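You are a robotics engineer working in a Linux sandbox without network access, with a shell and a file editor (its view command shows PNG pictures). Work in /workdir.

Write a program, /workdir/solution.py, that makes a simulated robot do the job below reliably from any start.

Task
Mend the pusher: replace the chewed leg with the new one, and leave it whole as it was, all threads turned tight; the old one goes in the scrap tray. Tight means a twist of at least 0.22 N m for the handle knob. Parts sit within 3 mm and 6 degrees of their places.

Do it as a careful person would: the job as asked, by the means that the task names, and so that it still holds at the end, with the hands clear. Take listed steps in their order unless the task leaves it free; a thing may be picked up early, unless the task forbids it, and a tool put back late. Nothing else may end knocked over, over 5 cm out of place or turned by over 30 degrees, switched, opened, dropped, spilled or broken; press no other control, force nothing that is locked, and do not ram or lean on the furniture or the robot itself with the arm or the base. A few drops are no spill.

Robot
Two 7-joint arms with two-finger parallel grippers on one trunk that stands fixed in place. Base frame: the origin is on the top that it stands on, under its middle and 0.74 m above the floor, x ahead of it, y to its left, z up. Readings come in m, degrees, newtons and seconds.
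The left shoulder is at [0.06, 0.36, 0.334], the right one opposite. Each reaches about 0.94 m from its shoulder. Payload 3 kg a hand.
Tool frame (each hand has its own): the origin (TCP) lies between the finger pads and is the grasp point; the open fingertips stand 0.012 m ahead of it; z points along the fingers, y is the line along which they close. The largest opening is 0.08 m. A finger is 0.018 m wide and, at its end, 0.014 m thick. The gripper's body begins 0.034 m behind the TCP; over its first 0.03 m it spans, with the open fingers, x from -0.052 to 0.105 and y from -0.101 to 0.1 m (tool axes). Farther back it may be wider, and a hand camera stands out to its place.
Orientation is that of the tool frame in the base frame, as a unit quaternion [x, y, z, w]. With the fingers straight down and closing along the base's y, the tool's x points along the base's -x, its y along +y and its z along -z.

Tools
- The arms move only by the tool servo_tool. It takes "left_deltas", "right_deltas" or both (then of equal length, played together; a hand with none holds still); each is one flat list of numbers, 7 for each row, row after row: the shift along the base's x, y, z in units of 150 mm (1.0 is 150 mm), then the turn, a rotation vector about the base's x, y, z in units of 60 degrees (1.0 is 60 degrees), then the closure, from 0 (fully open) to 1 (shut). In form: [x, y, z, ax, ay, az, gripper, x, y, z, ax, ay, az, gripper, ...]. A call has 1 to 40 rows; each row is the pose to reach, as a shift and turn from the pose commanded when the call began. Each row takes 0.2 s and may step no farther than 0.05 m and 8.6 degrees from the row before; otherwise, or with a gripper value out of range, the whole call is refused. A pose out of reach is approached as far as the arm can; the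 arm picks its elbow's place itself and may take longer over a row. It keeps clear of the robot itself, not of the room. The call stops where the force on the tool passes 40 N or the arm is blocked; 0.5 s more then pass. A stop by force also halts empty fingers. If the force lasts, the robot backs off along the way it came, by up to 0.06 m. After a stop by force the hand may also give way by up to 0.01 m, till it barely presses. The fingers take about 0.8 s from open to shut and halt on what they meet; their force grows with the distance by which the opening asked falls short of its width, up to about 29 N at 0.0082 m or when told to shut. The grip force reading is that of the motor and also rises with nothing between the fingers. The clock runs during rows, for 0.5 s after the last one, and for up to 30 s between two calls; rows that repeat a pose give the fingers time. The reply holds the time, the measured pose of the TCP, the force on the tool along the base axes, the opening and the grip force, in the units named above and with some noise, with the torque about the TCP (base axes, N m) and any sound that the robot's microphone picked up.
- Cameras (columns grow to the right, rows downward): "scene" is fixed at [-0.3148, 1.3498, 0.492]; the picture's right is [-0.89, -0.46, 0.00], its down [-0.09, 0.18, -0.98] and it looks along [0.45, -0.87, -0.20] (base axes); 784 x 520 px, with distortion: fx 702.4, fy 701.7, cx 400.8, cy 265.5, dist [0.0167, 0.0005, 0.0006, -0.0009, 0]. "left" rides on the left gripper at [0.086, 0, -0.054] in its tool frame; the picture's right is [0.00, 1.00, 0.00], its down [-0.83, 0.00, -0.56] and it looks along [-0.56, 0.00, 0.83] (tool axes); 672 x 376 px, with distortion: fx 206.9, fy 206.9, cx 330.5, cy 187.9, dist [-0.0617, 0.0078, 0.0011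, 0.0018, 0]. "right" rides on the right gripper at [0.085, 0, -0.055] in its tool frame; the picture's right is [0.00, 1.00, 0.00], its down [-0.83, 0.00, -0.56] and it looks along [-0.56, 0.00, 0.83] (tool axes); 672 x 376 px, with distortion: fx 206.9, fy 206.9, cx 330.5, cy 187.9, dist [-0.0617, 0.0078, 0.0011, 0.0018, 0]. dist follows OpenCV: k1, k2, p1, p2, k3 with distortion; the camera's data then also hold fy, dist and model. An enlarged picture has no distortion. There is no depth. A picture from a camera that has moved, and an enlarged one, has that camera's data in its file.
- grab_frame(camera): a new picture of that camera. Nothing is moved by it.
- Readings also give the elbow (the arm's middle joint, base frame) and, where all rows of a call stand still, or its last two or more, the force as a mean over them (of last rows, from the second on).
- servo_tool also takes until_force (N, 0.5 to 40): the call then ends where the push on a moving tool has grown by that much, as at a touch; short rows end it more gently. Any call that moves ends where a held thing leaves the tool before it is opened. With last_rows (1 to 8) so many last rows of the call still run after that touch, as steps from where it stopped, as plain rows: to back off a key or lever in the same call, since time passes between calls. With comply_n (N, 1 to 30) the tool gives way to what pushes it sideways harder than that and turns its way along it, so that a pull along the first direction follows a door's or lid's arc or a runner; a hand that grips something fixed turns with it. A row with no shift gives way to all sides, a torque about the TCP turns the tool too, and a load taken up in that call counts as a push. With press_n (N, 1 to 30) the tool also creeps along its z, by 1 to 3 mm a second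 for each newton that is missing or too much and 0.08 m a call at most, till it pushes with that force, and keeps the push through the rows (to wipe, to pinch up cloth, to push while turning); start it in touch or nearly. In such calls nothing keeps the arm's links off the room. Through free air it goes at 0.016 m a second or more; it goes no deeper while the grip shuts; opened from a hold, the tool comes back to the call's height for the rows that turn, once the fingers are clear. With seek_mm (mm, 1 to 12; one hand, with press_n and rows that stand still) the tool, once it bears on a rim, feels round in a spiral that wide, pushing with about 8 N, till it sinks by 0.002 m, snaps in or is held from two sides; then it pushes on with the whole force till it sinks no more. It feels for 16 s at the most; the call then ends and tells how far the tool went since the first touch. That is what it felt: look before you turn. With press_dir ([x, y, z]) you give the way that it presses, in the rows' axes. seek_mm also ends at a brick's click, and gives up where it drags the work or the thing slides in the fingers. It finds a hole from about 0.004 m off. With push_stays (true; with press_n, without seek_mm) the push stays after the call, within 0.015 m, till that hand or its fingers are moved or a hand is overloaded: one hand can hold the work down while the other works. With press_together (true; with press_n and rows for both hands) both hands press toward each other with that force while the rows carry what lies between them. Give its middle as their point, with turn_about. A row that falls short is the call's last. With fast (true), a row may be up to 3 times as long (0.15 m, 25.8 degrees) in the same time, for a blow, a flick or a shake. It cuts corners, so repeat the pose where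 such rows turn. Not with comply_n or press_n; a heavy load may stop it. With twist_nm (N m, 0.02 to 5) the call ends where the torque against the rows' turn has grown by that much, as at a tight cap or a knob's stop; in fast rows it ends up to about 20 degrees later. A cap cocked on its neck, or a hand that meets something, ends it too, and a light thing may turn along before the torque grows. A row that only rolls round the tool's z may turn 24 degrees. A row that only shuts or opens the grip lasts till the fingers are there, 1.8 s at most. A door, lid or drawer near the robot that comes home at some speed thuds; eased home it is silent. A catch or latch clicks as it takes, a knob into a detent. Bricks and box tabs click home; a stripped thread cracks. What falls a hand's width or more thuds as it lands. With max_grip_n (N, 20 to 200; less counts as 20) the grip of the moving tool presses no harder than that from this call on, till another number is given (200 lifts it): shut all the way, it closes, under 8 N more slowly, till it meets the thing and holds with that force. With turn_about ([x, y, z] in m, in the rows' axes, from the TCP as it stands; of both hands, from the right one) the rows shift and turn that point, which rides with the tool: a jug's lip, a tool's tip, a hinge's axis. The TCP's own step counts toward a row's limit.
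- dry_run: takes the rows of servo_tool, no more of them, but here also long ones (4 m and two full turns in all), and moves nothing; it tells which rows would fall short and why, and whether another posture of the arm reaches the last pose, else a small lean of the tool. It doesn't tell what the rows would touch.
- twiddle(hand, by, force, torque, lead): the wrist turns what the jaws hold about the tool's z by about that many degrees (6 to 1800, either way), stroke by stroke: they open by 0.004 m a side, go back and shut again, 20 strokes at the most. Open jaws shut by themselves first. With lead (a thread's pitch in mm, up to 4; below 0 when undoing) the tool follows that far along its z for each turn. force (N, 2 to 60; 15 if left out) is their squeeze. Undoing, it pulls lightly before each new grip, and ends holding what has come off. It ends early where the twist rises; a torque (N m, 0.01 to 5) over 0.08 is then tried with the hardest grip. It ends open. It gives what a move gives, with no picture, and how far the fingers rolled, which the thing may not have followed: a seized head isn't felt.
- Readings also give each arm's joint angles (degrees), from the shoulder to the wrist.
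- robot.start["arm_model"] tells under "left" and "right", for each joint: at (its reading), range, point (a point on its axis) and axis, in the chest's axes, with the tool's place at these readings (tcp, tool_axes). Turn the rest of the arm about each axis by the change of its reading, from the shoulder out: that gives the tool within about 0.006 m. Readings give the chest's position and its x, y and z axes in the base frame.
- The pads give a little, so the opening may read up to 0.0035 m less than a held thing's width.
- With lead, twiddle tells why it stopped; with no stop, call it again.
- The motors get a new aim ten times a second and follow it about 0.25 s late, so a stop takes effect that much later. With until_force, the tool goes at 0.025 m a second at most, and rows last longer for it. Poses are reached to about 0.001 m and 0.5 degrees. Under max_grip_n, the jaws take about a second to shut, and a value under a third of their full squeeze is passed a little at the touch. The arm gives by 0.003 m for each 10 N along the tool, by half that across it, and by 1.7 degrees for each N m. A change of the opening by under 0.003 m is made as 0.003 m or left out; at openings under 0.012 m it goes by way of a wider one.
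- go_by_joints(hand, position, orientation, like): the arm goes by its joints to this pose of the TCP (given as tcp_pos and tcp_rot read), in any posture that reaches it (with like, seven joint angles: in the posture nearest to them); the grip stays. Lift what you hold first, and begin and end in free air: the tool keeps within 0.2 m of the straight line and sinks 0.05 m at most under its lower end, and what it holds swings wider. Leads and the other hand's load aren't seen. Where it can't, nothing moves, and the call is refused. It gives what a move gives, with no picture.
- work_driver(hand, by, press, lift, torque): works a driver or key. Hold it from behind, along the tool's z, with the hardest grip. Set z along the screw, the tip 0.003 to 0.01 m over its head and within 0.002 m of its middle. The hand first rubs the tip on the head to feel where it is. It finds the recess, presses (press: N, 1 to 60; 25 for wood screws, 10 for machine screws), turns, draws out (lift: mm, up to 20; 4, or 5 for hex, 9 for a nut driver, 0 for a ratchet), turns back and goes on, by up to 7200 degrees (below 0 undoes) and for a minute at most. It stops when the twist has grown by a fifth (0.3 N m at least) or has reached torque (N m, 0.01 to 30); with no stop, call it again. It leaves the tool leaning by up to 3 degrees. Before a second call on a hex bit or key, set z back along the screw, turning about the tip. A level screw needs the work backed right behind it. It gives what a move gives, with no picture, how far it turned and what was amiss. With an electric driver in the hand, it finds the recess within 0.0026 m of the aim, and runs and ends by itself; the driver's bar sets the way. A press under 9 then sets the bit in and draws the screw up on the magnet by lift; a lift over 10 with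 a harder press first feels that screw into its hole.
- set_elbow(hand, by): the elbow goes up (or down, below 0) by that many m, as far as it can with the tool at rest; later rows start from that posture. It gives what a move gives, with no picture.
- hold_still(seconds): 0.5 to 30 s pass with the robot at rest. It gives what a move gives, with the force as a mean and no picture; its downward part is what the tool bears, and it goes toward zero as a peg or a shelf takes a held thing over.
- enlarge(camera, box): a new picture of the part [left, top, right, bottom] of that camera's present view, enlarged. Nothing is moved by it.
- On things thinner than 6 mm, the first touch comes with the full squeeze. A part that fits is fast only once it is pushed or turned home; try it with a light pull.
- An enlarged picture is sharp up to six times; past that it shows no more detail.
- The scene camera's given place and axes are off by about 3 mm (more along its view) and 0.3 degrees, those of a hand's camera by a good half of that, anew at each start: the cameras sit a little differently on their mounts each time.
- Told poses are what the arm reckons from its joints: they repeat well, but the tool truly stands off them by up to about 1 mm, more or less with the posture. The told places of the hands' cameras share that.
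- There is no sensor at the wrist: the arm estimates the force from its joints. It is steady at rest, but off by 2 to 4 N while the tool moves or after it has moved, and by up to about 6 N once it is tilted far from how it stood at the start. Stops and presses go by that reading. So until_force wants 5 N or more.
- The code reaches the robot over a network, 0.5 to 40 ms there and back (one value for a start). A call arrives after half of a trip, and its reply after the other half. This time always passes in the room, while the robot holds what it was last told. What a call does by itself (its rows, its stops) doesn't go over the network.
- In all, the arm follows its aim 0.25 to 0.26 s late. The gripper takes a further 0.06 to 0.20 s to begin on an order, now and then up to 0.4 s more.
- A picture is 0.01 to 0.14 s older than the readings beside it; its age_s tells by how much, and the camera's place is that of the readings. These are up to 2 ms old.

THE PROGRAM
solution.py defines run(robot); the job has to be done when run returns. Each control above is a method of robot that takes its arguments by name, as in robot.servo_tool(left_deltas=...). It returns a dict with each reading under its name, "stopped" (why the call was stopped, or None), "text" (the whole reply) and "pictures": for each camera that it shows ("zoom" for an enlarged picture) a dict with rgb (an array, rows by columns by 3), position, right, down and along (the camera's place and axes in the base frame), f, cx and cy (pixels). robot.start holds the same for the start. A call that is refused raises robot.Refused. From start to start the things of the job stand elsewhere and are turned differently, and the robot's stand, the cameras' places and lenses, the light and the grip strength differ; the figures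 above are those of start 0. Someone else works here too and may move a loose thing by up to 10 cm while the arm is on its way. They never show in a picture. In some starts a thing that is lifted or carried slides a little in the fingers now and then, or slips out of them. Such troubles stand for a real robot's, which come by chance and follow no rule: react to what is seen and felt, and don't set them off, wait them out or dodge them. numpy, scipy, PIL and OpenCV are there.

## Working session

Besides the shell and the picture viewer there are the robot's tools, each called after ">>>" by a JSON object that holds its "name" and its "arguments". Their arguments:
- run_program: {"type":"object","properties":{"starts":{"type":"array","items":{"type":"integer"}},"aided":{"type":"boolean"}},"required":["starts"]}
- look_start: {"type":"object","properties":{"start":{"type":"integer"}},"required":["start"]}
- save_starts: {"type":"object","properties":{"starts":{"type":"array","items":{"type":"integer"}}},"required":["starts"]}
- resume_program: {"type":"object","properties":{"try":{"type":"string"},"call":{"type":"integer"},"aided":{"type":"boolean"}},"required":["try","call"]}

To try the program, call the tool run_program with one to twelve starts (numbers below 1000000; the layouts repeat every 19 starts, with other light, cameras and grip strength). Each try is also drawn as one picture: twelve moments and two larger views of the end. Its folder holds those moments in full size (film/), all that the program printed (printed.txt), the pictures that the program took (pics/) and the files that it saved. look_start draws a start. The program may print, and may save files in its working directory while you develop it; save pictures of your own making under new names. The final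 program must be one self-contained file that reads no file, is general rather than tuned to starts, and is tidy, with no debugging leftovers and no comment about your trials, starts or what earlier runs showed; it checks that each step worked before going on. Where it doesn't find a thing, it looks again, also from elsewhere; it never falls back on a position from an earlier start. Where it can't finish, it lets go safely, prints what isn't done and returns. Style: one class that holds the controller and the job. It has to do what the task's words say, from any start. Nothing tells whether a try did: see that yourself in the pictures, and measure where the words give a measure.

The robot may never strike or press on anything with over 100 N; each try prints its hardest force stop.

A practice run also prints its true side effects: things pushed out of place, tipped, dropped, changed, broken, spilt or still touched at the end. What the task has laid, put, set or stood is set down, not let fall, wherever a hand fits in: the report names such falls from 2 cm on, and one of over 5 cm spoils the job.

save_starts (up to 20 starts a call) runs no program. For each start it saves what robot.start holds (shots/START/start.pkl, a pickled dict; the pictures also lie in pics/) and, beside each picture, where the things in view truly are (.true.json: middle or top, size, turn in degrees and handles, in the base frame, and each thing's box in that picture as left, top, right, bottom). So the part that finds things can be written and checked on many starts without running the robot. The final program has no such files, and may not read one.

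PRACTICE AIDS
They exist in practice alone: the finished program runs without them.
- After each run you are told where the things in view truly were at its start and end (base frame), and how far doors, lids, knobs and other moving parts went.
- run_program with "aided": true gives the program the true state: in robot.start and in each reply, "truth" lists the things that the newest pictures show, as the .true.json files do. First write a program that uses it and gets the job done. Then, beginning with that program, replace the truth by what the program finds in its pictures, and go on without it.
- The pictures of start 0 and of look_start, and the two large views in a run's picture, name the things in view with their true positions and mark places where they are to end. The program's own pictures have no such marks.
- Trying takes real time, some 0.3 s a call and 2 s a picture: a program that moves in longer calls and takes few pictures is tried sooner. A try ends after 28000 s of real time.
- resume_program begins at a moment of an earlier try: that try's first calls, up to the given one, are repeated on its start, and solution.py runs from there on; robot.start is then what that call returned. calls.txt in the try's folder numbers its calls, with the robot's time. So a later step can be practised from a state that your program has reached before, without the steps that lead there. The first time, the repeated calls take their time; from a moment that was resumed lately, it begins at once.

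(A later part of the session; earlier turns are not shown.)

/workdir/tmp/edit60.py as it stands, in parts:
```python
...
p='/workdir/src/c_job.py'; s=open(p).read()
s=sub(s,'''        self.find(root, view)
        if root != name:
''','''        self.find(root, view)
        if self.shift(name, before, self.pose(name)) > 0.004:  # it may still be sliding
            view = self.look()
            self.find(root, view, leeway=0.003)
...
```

>>> {"name": "run_program", "arguments": {"starts": [142,143,144,145,146,147,148,149,150,151,152,153]}}

```text
start 142: the program ran to its end; ended at 978 s after 702 calls; force stops 0; side effects: none; picture: runs/062_start142/film.png
truly, at the start (base frame, m): pusher sole middle [0.13, -0.163, 0.039], turned -68.0 degrees; leg middle [0.274, -0.21, 0.022], turned 101.0 degrees; leg middle [0.147, -0.157, 0.022], turned 112.0 degrees; riser middle [0.13, -0.163, 0.041], turned -68.0 degrees; pusher handle middle [0.13, -0.163, 0.092], turned -68.0 degrees; handle knob middle [0.093, -0.073, 0.076], turned -68.0 degrees; handle knob middle [0.168, -0.255, 0.076], turned -68.0 degrees; chewed leg middle [0.114, -0.17, 0.022], turned -68.0 degrees; scrap top [0.282, 0.029, 0.004], turned 172.0 degrees; pusher leaflet middle [0.534, 0.1, 0.133], turned -90.0 degrees; scrap tray middle [0.282, 0.029, 0.015], turned 172.0 degrees
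truly, at the end (base frame, m): pusher sole middle [0.129, -0.164, 0.039], turned -67.0 degrees; leg middle [0.113, -0.171, 0.022], turned -67.0 degrees; leg middle [0.145, -0.157, 0.022], turned 113.0 degrees; riser middle [0.13, -0.165, 0.041], turned -67.0 degrees; pusher handle middle [0.13, -0.164, 0.092], turned -67.0 degrees; handle knob middle [0.091, -0.073, 0.076], turned 139.0 degrees; handle knob middle [0.166, -0.255, 0.076], turned -152.0 degrees; chewed leg middle [0.281, 0.028, 0.026], turned -8.0 degrees; scrap top [0.282, 0.029, 0.004], turned 172.0 degrees; feather board leaflet middle [0.543, 0.82, 0.133], turned -90.0 degrees; spacer middle [0.345, 0.655, 0.014], turned -90.0 degrees; feather middle [0.259, 0.609, 0.008], turned -92.0 degrees; spacer middle [0.345, 0.595, 0.014], turned -90.0 degrees; feather middle [0.175, 0.609, 0.008], turned -90.0 degrees
The pusher is mended.

start 143: the program ran to its end; ended at 985 s after 697 calls; force stops 0; side effects: none; picture: runs/062_start143/film.png
truly, at the start (base frame, m): pusher sole middle [0.227, 0.073, 0.039], turned -117.0 degrees; leg middle [0.193, -0.094, 0.022], turned 173.0 degrees; leg middle [0.243, 0.065, 0.022], turned 63.0 degrees; riser middle [0.227, 0.073, 0.041], turned -117.0 degrees; pusher handle middle [0.227, 0.073, 0.092], turned -117.0 degrees; handle knob middle [0.272, 0.16, 0.076], turned -117.0 degrees; handle knob middle [0.182, -0.015, 0.076], turned -117.0 degrees; chewed leg middle [0.212, 0.081, 0.022], turned -117.0 degrees; scrap top [0.301, -0.27, 0.004], turned -166.0 degrees; pusher leaflet middle [0.562, 0.125, 0.133], turned -94.0 degrees; clamp knob middle [0.45, 0.402, 0.013], turned -70.0 degrees; clamp knob middle [0.45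, 0.477, 0.013], turned -90.0 degrees; feather middle [0.358, 0.418, 0.008], turned -90.0 degrees; feather middle [0.359, 0.466, 0.008], turned -93.0 degrees; spacer middle [0.445, 0.545, 0.014], turned -90.0 degrees; feather middle [0.275, 0.417, 0.008], turned -88.0 degrees
truly, at the end (base frame, m): pusher sole middle [0.227, 0.073, 0.039], turned -117.0 degrees; leg middle [0.211, 0.081, 0.022], turned -117.0 degrees; leg middle [0.242, 0.065, 0.022], turned 63.0 degrees; riser middle [0.227, 0.072, 0.041], turned -117.0 degrees; pusher handle middle [0.227, 0.072, 0.092], turned -117.0 degrees; handle knob middle [0.271, 0.161, 0.076], turned 127.0 degrees; handle knob middle [0.182, -0.014, 0.076], turned 133.0 degrees; chewed leg middle [0.301, -0.269, 0.026], turned -167.0 degrees; scrap top [0.301, -0.27, 0.004], turned -166.0 degrees; feather middle [0.276, 0.607, 0.008], turned -93.0 degrees; feather middle [0.358, 0.605, 0.008], turned -88.0 degrees
Trying to fit the first knob: the fingers missed the first knob
The pusher is mended.

start 144: the program ran to its end; ended at 996 s after 708 calls; force stops 0; side effects: none; picture: runs/062_start144/film.png
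truly, at the start (base frame, m): pusher sole middle [0.217, 0.07, 0.039], turned -164.0 degrees; leg middle [0.23, -0.182, 0.022], turned -37.0 degrees; leg middle [0.222, 0.053, 0.022], turned 16.0 degrees; riser middle [0.217, 0.07, 0.041], turned -164.0 degrees; pusher handle middle [0.217, 0.07, 0.092], turned -164.0 degrees; handle knob middle [0.311, 0.096, 0.076], turned -164.0 degrees; handle knob middle [0.122, 0.043, 0.076], turned -164.0 degrees; chewed leg middle [0.213, 0.087, 0.022], turned -164.0 degrees; scrap top [0.405, -0.17, 0.004], turned -90.0 degrees; pusher leaflet middle [0.568, 0.023, 0.133], turned -92.0 degrees; clamp knob middle [0.4, 0.402, 0.013], turned -70.0 degrees; clamp knob middle [0.4, 0.477, 0.013], turned -90.0 degrees; scrap tray middle [0.405, -0.17, 0.015], turned -90.0 degrees; spacer middle [0.395, 0.545, 0.014], turned -90.0 degrees; feather middle [0.308, 0.418, 0.008], turned -90.0 degrees; feather middle [0.309, 0.466, 0.008], turned -93.0 degrees
truly, at the end (base frame, m): pusher sole middle [0.218, 0.07, 0.039], turned -165.0 degrees; leg middle [0.213, 0.087, 0.022], turned -165.0 degrees; leg middle [0.223, 0.053, 0.022], turned 15.0 degrees; riser middle [0.218, 0.07, 0.041], turned -165.0 degrees; pusher handle middle [0.218, 0.07, 0.092], turned -165.0 degrees; handle knob middle [0.313, 0.096, 0.076], turned 22.0 degrees; handle knob middle [0.124, 0.045, 0.076], turned 47.0 degrees; chewed leg middle [0.397, -0.17, 0.026], turned -90.0 degrees; scrap top [0.405, -0.17, 0.004], turned -90.0 degrees; feather middle [0.308, 0.605, 0.008], turned -88.0 degrees; feather middle [0.226, 0.607, 0.008], turned -93.0 degrees; feather board leaflet middle [0.593, 0.77, 0.133], turned -90.0 degrees; spacer middle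 [0.395, 0.605, 0.014], turned -90.0 degrees
The pusher is mended.

start 145: the program ran to its end; ended at 919 s after 671 calls; force stops 0; side effects: none; picture: runs/062_start145/film.png
truly, at the start (base frame, m): pusher sole middle [0.253, 0.115, 0.039], turned -150.0 degrees; leg middle [0.283, -0.266, 0.022], turned 170.0 degrees; leg middle [0.262, 0.1, 0.022], turned 30.0 degrees; riser middle [0.253, 0.115, 0.041], turned -150.0 degrees; pusher handle middle [0.253, 0.115, 0.092], turned -150.0 degrees; handle knob middle [0.337, 0.164, 0.076], turned -150.0 degrees; scrap top [0.271, -0.133, 0.004], turned 4.0 degrees; pusher leaflet middle [0.545, -0.018, 0.133], turned -89.0 degrees; clamp knob middle [0.4, 0.352, 0.013], turned -70.0 degrees; clamp knob middle [0.4, 0.427, 0.013], turned -90.0 degrees; spacer middle [0.395, 0.495, 0.014], turned -90.0 degrees; spacer middle [0.395, 0.555, 0.014], turned -90.0 degrees; feather middle [0.308, 0.368, 0.008], turned -90.0 degrees; feather middle [0.309, 0.416, 0.008], turned -93.0 degrees; feather middle [0.308, 0.461, 0.008], turned -89.0 degrees; feather middle [0.309, 0.509, 0.008], turned -92.0 degrees
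truly, at the end (base frame, m): pusher sole middle [0.252, 0.115, 0.039], turned -150.0 degrees; leg middle [0.244, 0.131, 0.022], turned -150.0 degrees; leg middle [0.261, 0.1, 0.022], turned 30.0 degrees; riser middle [0.252, 0.115, 0.041], turned -150.0 degrees; pusher handle middle [0.252, 0.115, 0.092], turned -150.0 degrees; handle knob middle [0.337, 0.165, 0.076], turned 92.0 degrees; handle knob middle [0.168, 0.068, 0.076], turned 69.0 degrees; chewed leg middle [0.27, -0.132, 0.026], turned -177.0 degrees; scrap top [0.271, -0.133, 0.004], turned 4.0 degrees
The pusher is mended.

start 146: the program ran to its end; ended at 918 s after 668 calls; force stops 0; side effects: none; picture: runs/062_start146/film.png
truly, at the start (base frame, m): pusher sole middle [0.363, 0.052, 0.039], turned -132.0 degrees; leg middle [0.129, -0.098, 0.022], turned 168.0 degrees; leg middle [0.377, 0.04, 0.022], turned 48.0 degrees; riser middle [0.363, 0.052, 0.041], turned -132.0 degrees; pusher handle middle [0.363, 0.052, 0.092], turned -132.0 degrees; handle knob middle [0.429, 0.124, 0.076], turned -132.0 degrees; handle knob middle [0.297, -0.022, 0.076], turned -132.0 degrees; chewed leg middle [0.35, 0.063, 0.022], turned -132.0 degrees; scrap top [0.32, -0.352, 0.004], turned 94.0 degrees; pusher leaflet middle [0.58, 0.022, 0.133], turned -90.0 degrees; scrap tray middle [0.32, -0.352, 0.015], turned 94.0 degrees; clamp knob middle [0.4, 0.352, 0.013], turned -70.0 degrees; clamp knob middle [0.4, 0.427, 0.013], turned -90.0 degrees
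truly, at the end (base frame, m): pusher sole middle [0.363, 0.053, 0.039], turned -132.0 degrees; leg middle [0.35, 0.065, 0.022], turned -132.0 degrees; leg middle [0.376, 0.041, 0.022], turned 48.0 degrees; riser middle [0.363, 0.052, 0.041], turned -132.0 degrees; pusher handle middle [0.363, 0.053, 0.092], turned -132.0 degrees; handle knob middle [0.428, 0.126, 0.076], turned 113.0 degrees; handle knob middle [0.297, -0.019, 0.076], turned 86.0 degrees; chewed leg middle [0.322, -0.353, 0.026], turned -86.0 degrees; scrap top [0.32, -0.352, 0.004], turned 94.0 degrees; feather board leaflet middle [0.594, 0.72, 0.133], turned -90.0 degrees
The pusher is mended.

start 147: the program ran to its end; ended at 1056 s after 745 calls; force stops 0; side effects: none; picture: runs/062_start147/film.png
truly, at the start (base frame, m): pusher sole middle [0.291, 0.143, 0.039], turned -45.0 degrees; leg middle [0.122, -0.165, 0.022], turned -75.0 degrees; leg middle [0.304, 0.155, 0.022], turned 135.0 degrees; riser middle [0.291, 0.143, 0.041], turned -45.0 degrees; pusher handle middle [0.291, 0.143, 0.092], turned -45.0 degrees; handle knob middle [0.222, 0.211, 0.076], turned -45.0 degrees; handle knob middle [0.362, 0.073, 0.076], turned -45.0 degrees; chewed leg middle [0.279, 0.13, 0.022], turned -45.0 degrees; scrap top [0.405, -0.12, 0.004], turned -90.0 degrees; pusher leaflet middle [0.577, 0.134, 0.133], turned -90.0 degrees; clamp knob middle [0.4, 0.452, 0.013], turned -70.0 degrees; scrap tray middle [0.405, -0.12, 0.015], turned -90.0 degrees; clamp knob middle [0.4, 0.527, 0.013], turned -90.0 degrees; feather middle [0.308, 0.468, 0.008], turned -90.0 degrees; feather middle [0.309, 0.516, 0.008], turned -93.0 degrees; feather middle [0.225, 0.467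, 0.008], turned -88.0 degrees
truly, at the end (base frame, m): pusher sole middle [0.293, 0.142, 0.039], turned -44.0 degrees; leg middle [0.28, 0.129, 0.022], turned -44.0 degrees; leg middle [0.305, 0.155, 0.022], turned 136.0 degrees; riser middle [0.293, 0.143, 0.041], turned -44.0 degrees; pusher handle middle [0.293, 0.143, 0.092], turned -44.0 degrees; handle knob middle [0.221, 0.21, 0.076], turned -162.0 degrees; handle knob middle [0.363, 0.075, 0.076], turned 166.0 degrees; chewed leg middle [0.407, -0.12, 0.026], turned -90.0 degrees; scrap top [0.405, -0.12, 0.004], turned -90.0 degrees
Trying to take the handle off: the handle did not come to stand
Trying to fit the new leg: the new leg is not where it was
The pusher is mended.

start 148: the program ran to its end; ended at 910 s after 677 calls; force stops 0; side effects: none; picture: runs/062_start148/film.png
truly, at the start (base frame, m): pusher sole middle [0.215, 0.207, 0.039], turned -84.0 degrees; leg middle [0.386, 0.063, 0.022], turned 9.0 degrees; leg middle [0.233, 0.209, 0.022], turned 96.0 degrees; riser middle [0.215, 0.207, 0.041], turned -84.0 degrees; pusher handle middle [0.215, 0.207, 0.092], turned -84.0 degrees; handle knob middle [0.205, 0.303, 0.076], turned -84.0 degrees; handle knob middle [0.226, 0.108, 0.076], turned -84.0 degrees; chewed leg middle [0.198, 0.205, 0.022], turned -84.0 degrees; scrap top [0.435, -0.189, 0.004], turned -85.0 degrees; pusher leaflet middle [0.624, 0.043, 0.133], turned -88.0 degrees; clamp knob middle [0.45, 0.477, 0.013], turned -90.0 degrees; feather middle [0.358, 0.511, 0.008], turned -89.0 degrees; feather middle [0.359, 0.466, 0.008], turned -93.0 degrees; spacer middle [0.445, 0.545, 0.014], turned -90.0 degrees; feather middle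 [0.359, 0.559, 0.008], turned -92.0 degrees; feather middle [0.358, 0.418, 0.008], turned -90.0 degrees
truly, at the end (base frame, m): pusher sole middle [0.215, 0.206, 0.039], turned -84.0 degrees; leg middle [0.198, 0.204, 0.022], turned -84.0 degrees; leg middle [0.233, 0.208, 0.022], turned 96.0 degrees; riser middle [0.216, 0.206, 0.041], turned -84.0 degrees; pusher handle middle [0.215, 0.206, 0.092], turned -84.0 degrees; handle knob middle [0.204, 0.303, 0.076], turned 161.0 degrees; handle knob middle [0.226, 0.109, 0.076], turned 138.0 degrees; chewed leg middle [0.437, -0.188, 0.026], turned -86.0 degrees; scrap top [0.435, -0.189, 0.004], turned -85.0 degrees; feather middle [0.276, 0.607, 0.008], turned -93.0 degrees; feather middle [0.358, 0.605, 0.008], turned -88.0 degrees
The pusher is mended.

start 149: the program ran to its end; ended at 944 s after 690 calls; force stops 0; side effects: none; picture: runs/062_start149/film.png
truly, at the start (base frame, m): pusher sole middle [0.361, 0.12, 0.039], turned -96.0 degrees; leg middle [0.288, -0.356, 0.022], turned 55.0 degrees; leg middle [0.378, 0.118, 0.022], turned 84.0 degrees; riser middle [0.361, 0.12, 0.041], turned -96.0 degrees; pusher handle middle [0.361, 0.12, 0.092], turned -96.0 degrees; handle knob middle [0.37, 0.216, 0.076], turned -96.0 degrees; handle knob middle [0.351, 0.021, 0.076], turned -96.0 degrees; chewed leg middle [0.343, 0.122, 0.022], turned -96.0 degrees; scrap top [0.271, -0.144, 0.004], turned 0.0 degrees; pusher leaflet middle [0.559, -0.104, 0.133], turned -89.0 degrees; clamp knob middle [0.45, 0.377, 0.013], turned -90.0 degrees; spacer middle [0.445, 0.445, 0.014], turned -90.0 degrees; spacer middle [0.445, 0.505, 0.014], turned -90.0 degrees; clamp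 knob middle [0.45, 0.302, 0.013], turned -70.0 degrees; feather middle [0.358, 0.411, 0.008], turned -89.0 degrees; feather middle [0.359, 0.459, 0.008], turned -92.0 degrees
truly, at the end (base frame, m): pusher sole middle [0.36, 0.12, 0.039], turned -95.0 degrees; leg middle [0.343, 0.121, 0.022], turned -96.0 degrees; leg middle [0.378, 0.118, 0.022], turned 85.0 degrees; riser middle [0.361, 0.119, 0.041], turned -95.0 degrees; pusher handle middle [0.361, 0.119, 0.092], turned -96.0 degrees; handle knob middle [0.371, 0.217, 0.076], turned -9.0 degrees; handle knob middle [0.351, 0.023, 0.076], turned 125.0 degrees; chewed leg middle [0.27, -0.144, 0.026], turned 179.0 degrees; scrap top [0.271, -0.144, 0.004], turned 0.0 degrees
The pusher is mended.

start 150: the program ran to its end; ended at 1022 s after 736 calls; force stops 0; side effects: none; picture: runs/062_start150/film.png
truly, at the start (base frame, m): pusher sole middle [0.238, 0.134, 0.039], turned -156.0 degrees; leg middle [0.33, -0.374, 0.022], turned -137.0 degrees; leg middle [0.245, 0.118, 0.022], turned 24.0 degrees; riser middle [0.238, 0.134, 0.041], turned -156.0 degrees; pusher handle middle [0.238, 0.134, 0.092], turned -156.0 degrees; handle knob middle [0.327, 0.173, 0.076], turned -156.0 degrees; handle knob middle [0.147, 0.095, 0.076], turned -156.0 degrees; chewed leg middle [0.231, 0.151, 0.022], turned -156.0 degrees; scrap top [0.321, -0.128, 0.004], turned -20.0 degrees; pusher leaflet middle [0.595, -0.046, 0.133], turned -87.0 degrees; clamp knob middle [0.45, 0.377, 0.013], turned -90.0 degrees; clamp knob middle [0.45, 0.302, 0.013], turned -70.0 degrees; spacer middle [0.445, 0.445, 0.014], turned -90.0 degrees; feather middle [0.359, 0.366, 0.008], turned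 -93.0 degrees; feather middle [0.358, 0.318, 0.008], turned -90.0 degrees; feather middle [0.358, 0.411, 0.008], turned -89.0 degrees
truly, at the end (base frame, m): pusher sole middle [0.237, 0.135, 0.039], turned -156.0 degrees; leg middle [0.23, 0.151, 0.022], turned -156.0 degrees; leg middle [0.245, 0.119, 0.022], turned 24.0 degrees; riser middle [0.238, 0.135, 0.041], turned -156.0 degrees; pusher handle middle [0.238, 0.135, 0.092], turned -156.0 degrees; handle knob middle [0.328, 0.174, 0.076], turned 26.0 degrees; handle knob middle [0.149, 0.095, 0.076], turned 9.0 degrees; chewed leg middle [0.319, -0.126, 0.026], turned 161.0 degrees; scrap top [0.321, -0.128, 0.004], turned -19.0 degrees
Trying to fit the new leg: the new leg slipped out of the fingers
Trying to fit the second knob: the fingers missed the second knob
The pusher is mended.

start 151: the program ran to its end; ended at 1004 s after 740 calls; force stops 0; side effects: none; picture: runs/062_start151/film.png
truly, at the start (base frame, m): pusher sole middle [0.244, 0.13, 0.039], turned -55.0 degrees; leg middle [0.14, -0.144, 0.022], turned 78.0 degrees; leg middle [0.258, 0.141, 0.022], turned 125.0 degrees; riser middle [0.244, 0.13, 0.041], turned -55.0 degrees; pusher handle middle [0.244, 0.13, 0.092], turned -55.0 degrees; handle knob middle [0.188, 0.209, 0.076], turned -55.0 degrees; handle knob middle [0.301, 0.05, 0.076], turned -55.0 degrees; chewed leg middle [0.229, 0.12, 0.022], turned -55.0 degrees; scrap top [0.405, -0.12, 0.004], turned -90.0 degrees; pusher leaflet middle [0.584, 0.1, 0.133], turned -90.0 degrees; clamp knob middle [0.4, 0.452, 0.013], turned -70.0 degrees; clamp knob middle [0.4, 0.527, 0.013], turned -90.0 degrees; spacer middle [0.395, 0.595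, 0.014], turned -90.0 degrees; feather middle [0.308, 0.468, 0.008], turned -90.0 degrees; feather middle [0.309, 0.516, 0.008], turned -93.0 degrees; feather middle [0.308, 0.561, 0.008], turned -89.0 degrees
truly, at the end (base frame, m): pusher sole middle [0.243, 0.129, 0.039], turned -55.0 degrees; leg middle [0.229, 0.119, 0.022], turned -55.0 degrees; leg middle [0.258, 0.14, 0.022], turned 125.0 degrees; riser middle [0.244, 0.13, 0.041], turned -55.0 degrees; pusher handle middle [0.244, 0.13, 0.092], turned -55.0 degrees; handle knob middle [0.186, 0.209, 0.076], turned -174.0 degrees; handle knob middle [0.299, 0.049, 0.076], turned -176.0 degrees; chewed leg middle [0.407, -0.119, 0.026], turned -90.0 degrees; scrap top [0.405, -0.12, 0.004], turned -90.0 degrees; feather middle [0.308, 0.655, 0.008], turned -88.0 degrees; feather middle [0.226, 0.657, 0.008], turned -93.0 degrees; spacer middle [0.395, 0.655, 0.014], turned -90.0 degrees; feather middle [0.309, 0.609, 0.008], turned -92.0 degrees; feather middle [0.225, 0.609, 0.008], turned -90.0 degrees; feather board leaflet middle [0.594, 0.82, 0.133], turned -90.0 degrees; spacer middle [0.395, 0.595, 0.014], turned -90.0 degrees
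Trying to fit the riser: the riser has shifted in the fingers
The pusher is mended.

start 152: the program ran to its end; ended at 1165 s after 771 calls; force stops 0; side effects: none; picture: runs/062_start152/film.png
truly, at the start (base frame, m): pusher sole middle [0.34, 0.081, 0.039], turned -37.0 degrees; leg middle [0.35, 0.095, 0.022], turned 143.0 degrees; riser middle [0.34, 0.081, 0.041], turned -37.0 degrees; pusher handle middle [0.34, 0.081, 0.092], turned -37.0 degrees; handle knob middle [0.262, 0.139, 0.076], turned -37.0 degrees; handle knob middle [0.419, 0.021, 0.076], turned -37.0 degrees; chewed leg middle [0.329, 0.067, 0.022], turned -37.0 degrees; scrap top [0.455, -0.17, 0.004], turned -90.0 degrees; pusher leaflet middle [0.621, 0.083, 0.133], turned -92.0 degrees; scrap tray middle [0.455, -0.17, 0.015], turned -90.0 degrees; clamp knob middle [0.45, 0.402, 0.013], turned -70.0 degrees; clamp knob middle [0.45, 0.477, 0.013], turned -90.0 degrees; spacer middle [0.445, 0.545, 0.014], turned -90.0 degrees
truly, at the end (base frame, m): pusher sole middle [0.34, 0.08, 0.039], turned -37.0 degrees; leg middle [0.329, 0.066, 0.022], turned -37.0 degrees; leg middle [0.35, 0.095, 0.022], turned 143.0 degrees; riser middle [0.34, 0.08, 0.041], turned -38.0 degrees; pusher handle middle [0.339, 0.081, 0.092], turned -37.0 degrees; handle knob middle [0.261, 0.139, 0.076], turned -153.0 degrees; handle knob middle [0.418, 0.022, 0.076], turned 60.0 degrees; chewed leg middle [0.457, -0.168, 0.026], turned -90.0 degrees; scrap top [0.455, -0.17, 0.004], turned -90.0 degrees; feather middle [0.276, 0.607, 0.008], turned -93.0 degrees; feather middle [0.358, 0.605, 0.008], turned -88.0 degrees
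Trying to fit the new leg: the new leg slipped out of the fingers
Trying to fit the new leg: the fingers landed on the new leg
The pusher is mended.

start 153: the program ran to its end; ended at 1075 s after 737 calls; force stops 0; side effects: none; picture: runs/062_start153/film.png
truly, at the start (base frame, m): pusher sole middle [0.229, 0.21, 0.039], turned -91.0 degrees; leg middle [0.013, -0.114, 0.022], turned 10.0 degrees; leg middle [0.246, 0.209, 0.022], turned 89.0 degrees; riser middle [0.229, 0.21, 0.041], turned -91.0 degrees; pusher handle middle [0.229, 0.21, 0.092], turned -91.0 degrees; handle knob middle [0.231, 0.307, 0.076], turned -91.0 degrees; handle knob middle [0.226, 0.111, 0.076], turned -91.0 degrees; chewed leg middle [0.211, 0.21, 0.022], turned -91.0 degrees; scrap top [0.312, -0.176, 0.004], turned -98.0 degrees; clamp knob middle [0.35, 0.452, 0.013], turned -70.0 degrees; clamp knob middle [0.35, 0.527, 0.013], turned -90.0 degrees; pusher leaflet middle [0.51, 0.029, 0.133], turned -90.0 degrees; spacer middle [0.345, 0.595, 0.014], turned -90.0 degrees; feather middle [0.259, 0.516, 0.008], turned -93.0 degrees; feather middle [0.258, 0.468, 0.008], turned -90.0 degrees; feather middle [0.258, 0.561, 0.008], turned -89.0 degrees
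truly, at the end (base frame, m): pusher sole middle [0.229, 0.209, 0.039], turned -91.0 degrees; leg middle [0.211, 0.209, 0.022], turned -91.0 degrees; leg middle [0.247, 0.209, 0.022], turned 89.0 degrees; riser middle [0.229, 0.209, 0.041], turned -91.0 degrees; pusher handle middle [0.229, 0.209, 0.092], turned -91.0 degrees; handle knob middle [0.23, 0.308, 0.076], turned 155.0 degrees; handle knob middle [0.227, 0.112, 0.076], turned 118.0 degrees; chewed leg middle [0.314, -0.176, 0.026], turned 82.0 degrees; scrap top [0.312, -0.176, 0.004], turned -98.0 degrees; feather board leaflet middle [0.544, 0.82, 0.133], turned -90.0 degrees; spacer middle [0.345, 0.655, 0.014], turned -90.0 degrees; spacer middle [0.345, 0.595, 0.014], turned -90.0 degrees
Trying to fit the new leg: the new leg slipped out of the fingers
The pusher is mended.
```

```bash
cd /workdir; python - <<'EOF'
import numpy as np
# end truth of run 062: sole, new leg, riser, handle (x, y, yaw), then the two knobs
E={142:[(.129,-.164,-67),(.113,-.171,-67),(.13,-.165,-67),(.13,-.164,-67),(.091,-.073),(.166,-.255)],
143:[(.227,.073,-117),(.211,.081,-117),(.227,.072,-117),(.227,.072,-117),(.271,.161),(.182,-.014)],
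144:[(.218,.07,-165),(.213,.087,-165),(.218,.07,-165),(.218,.07,-165),(.313,.096),(.124,.045)],
145:[(.252,.115,-150),(.244,.131,-150),(.252,.115,-150),(.252,.115,-150),(.337,.165),(.168,.068)],
146:[(.363,.053,-132),(.35,.065,-132),(.363,.052,-132),(.363,.053,-132),(.428,.126),(.297,-.019)],
147:[(.293,.142,-44),(.28,.129,-44),(.293,.143,-44),(.293,.143,-44),(.221,.21),(.363,.075)],
148:[(.215,.206,-84),(.198,.204,-84),(.216,.206,-84),(.215,.206,-84),(.204,.303),(.226,.109)],
149:[(.36,.12,-95),(.343,.121,-96),(.361,.119,-95),(.361,.119,-96),(.371,.217),(.351,.023)],
150:[(.237,.135,-156),(.23,.151,-156),(.238,.135,-156),(.238,.135,-156),(.328,.174),(.149,.095)],
151:[(.243,.129,-55),(.229,.119,-55),(.244,.13,-55),(.244,.13,-55),(.186,.209),(.299,.049)],
152:[(.34,.08,-37),(.329,.066,-37),(.34,.08,-38),(.339,.081,-37),(.261,.139),(.418,.022)],
153:[(.229,.209,-91),(.211,.209,-91),(.229,.209,-91),(.229,.209,-91),(.23,.308),(.227,.112)]}
S=[(0,-.0175),(0,0),(0,0),(-.098,0),(.098,0)]
for k,(s,*P) in E.items():
    a=np.radians(s[2]); R=np.array([[np.cos(a),np.sin(a)],[-np.sin(a),np.cos(a)]])
    print(k,'max mm %.1f'%max(1000*np.linalg.norm(R@(np.array(p[:2])-s[:2])-t) for p,t in zip(P,S)),'max deg',max(abs(p[2]-s[2]) for p in P[:3]),end=' | ')
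EOF
echo; head -c 600 runs/062_start147/calls.txt; echo; awk '/until_force/' runs/062_start147/calls.txt | sed -n 1,3p | cut -c1-200; cmp solution.py runs/062_start147/solution.py && echo same
```

```text
142 max mm 1.5 max deg 0 | 143 max mm 1.0 max deg 0 | 144 max mm 0.8 max deg 0 | 145 max mm 2.2 max deg 0 | 146 max mm 1.0 max deg 0 | 147 max mm 1.5 max deg 0 | 148 max mm 1.0 max deg 0 | 149 max mm 2.5 max deg 1 | 150 max mm 1.7 max deg 0 | 151 max mm 1.4 max deg 0 | 152 max mm 1.4 max deg 1 | 153 max mm 1.2 max deg 0 | 
1 1.0 s servo_tool
2 1.7 s servo_tool
3 3.1 s servo_tool
4 3.3 s dry_run
5 6.8 s servo_tool
6 7.1 s dry_run
7 10.0 s servo_tool
8 10.1 s grab_frame
9 10.3 s dry_run
10 13.3 s servo_tool
11 13.3 s grab_frame
12 13.6 s dry_run
13 16.1 s servo_tool
14 16.2 s grab_frame
15 16.4 s dry_run
16 19.6 s servo_tool
17 19.7 s grab_frame
18 27.2 s dry_run
19 35.9 s servo_tool
20 36.1 s dry_run
21 42.5 s servo_tool
22 42.5 s grab_frame
23 42.8 s dry_run
24 46.5 s servo_tool
25 46.5 s grab_frame
26 46.8 s dry_run
27 50.3 s servo_tool
28 50.4 s grab_frame
29 51.5 s dry_run
30 56.4 s servo_tool
31 56.6 s dry_r
same
```

View /workdir/runs/062_start147/film.png

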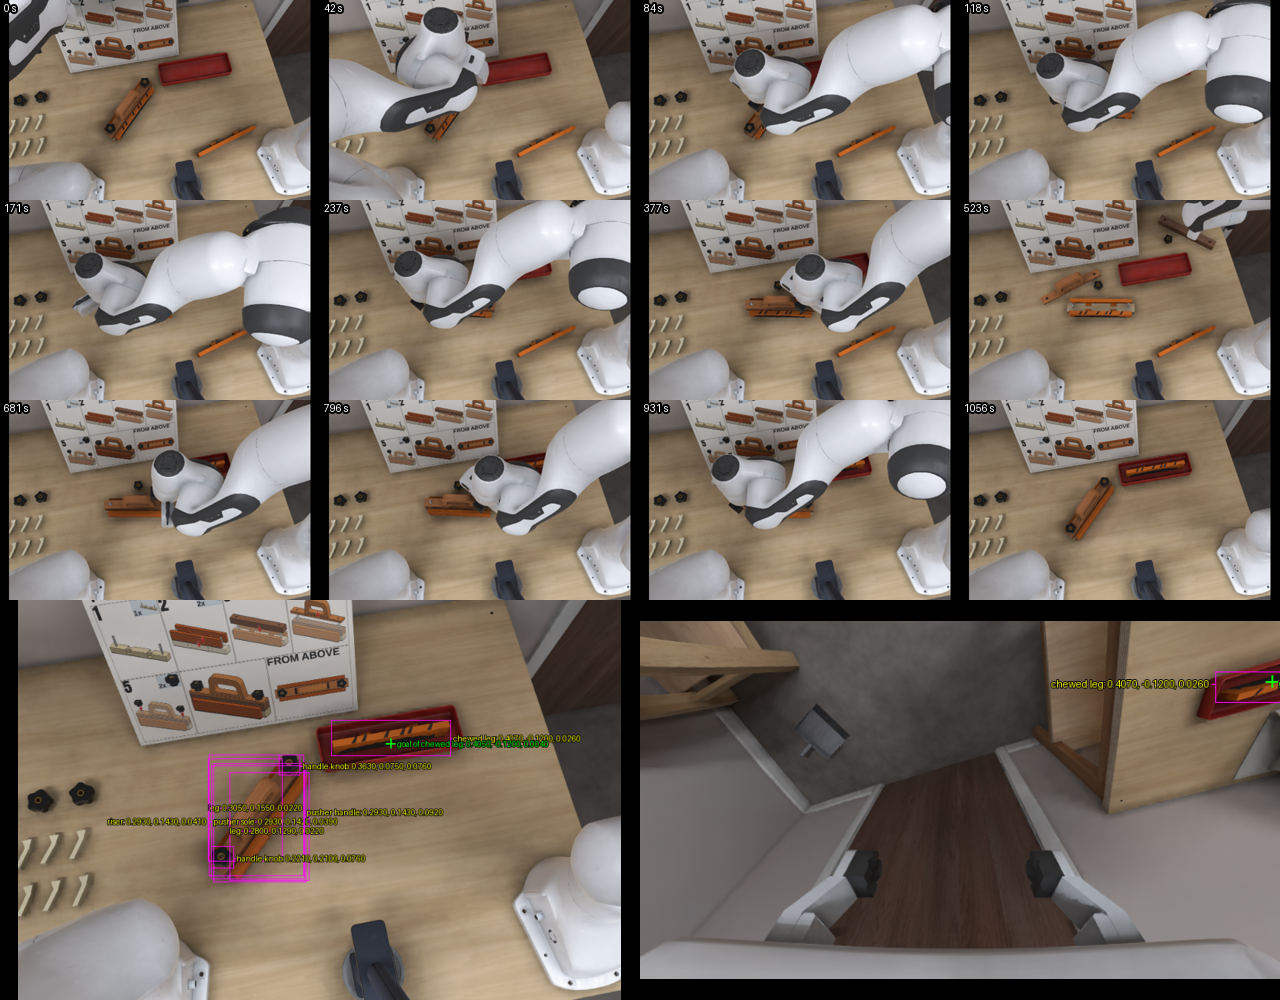

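View /workdir/runs/062_start152/film.png

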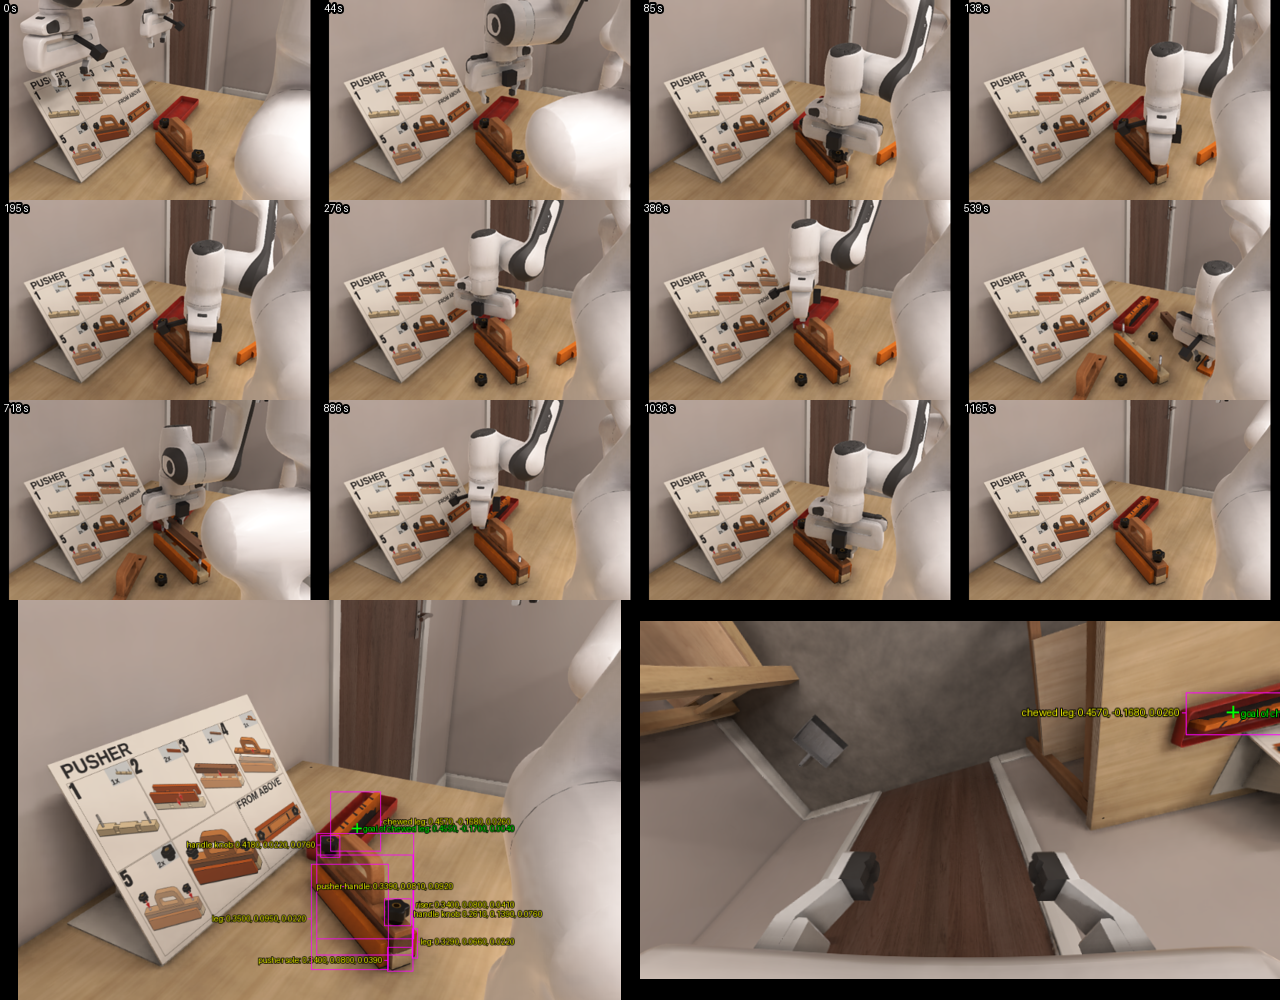

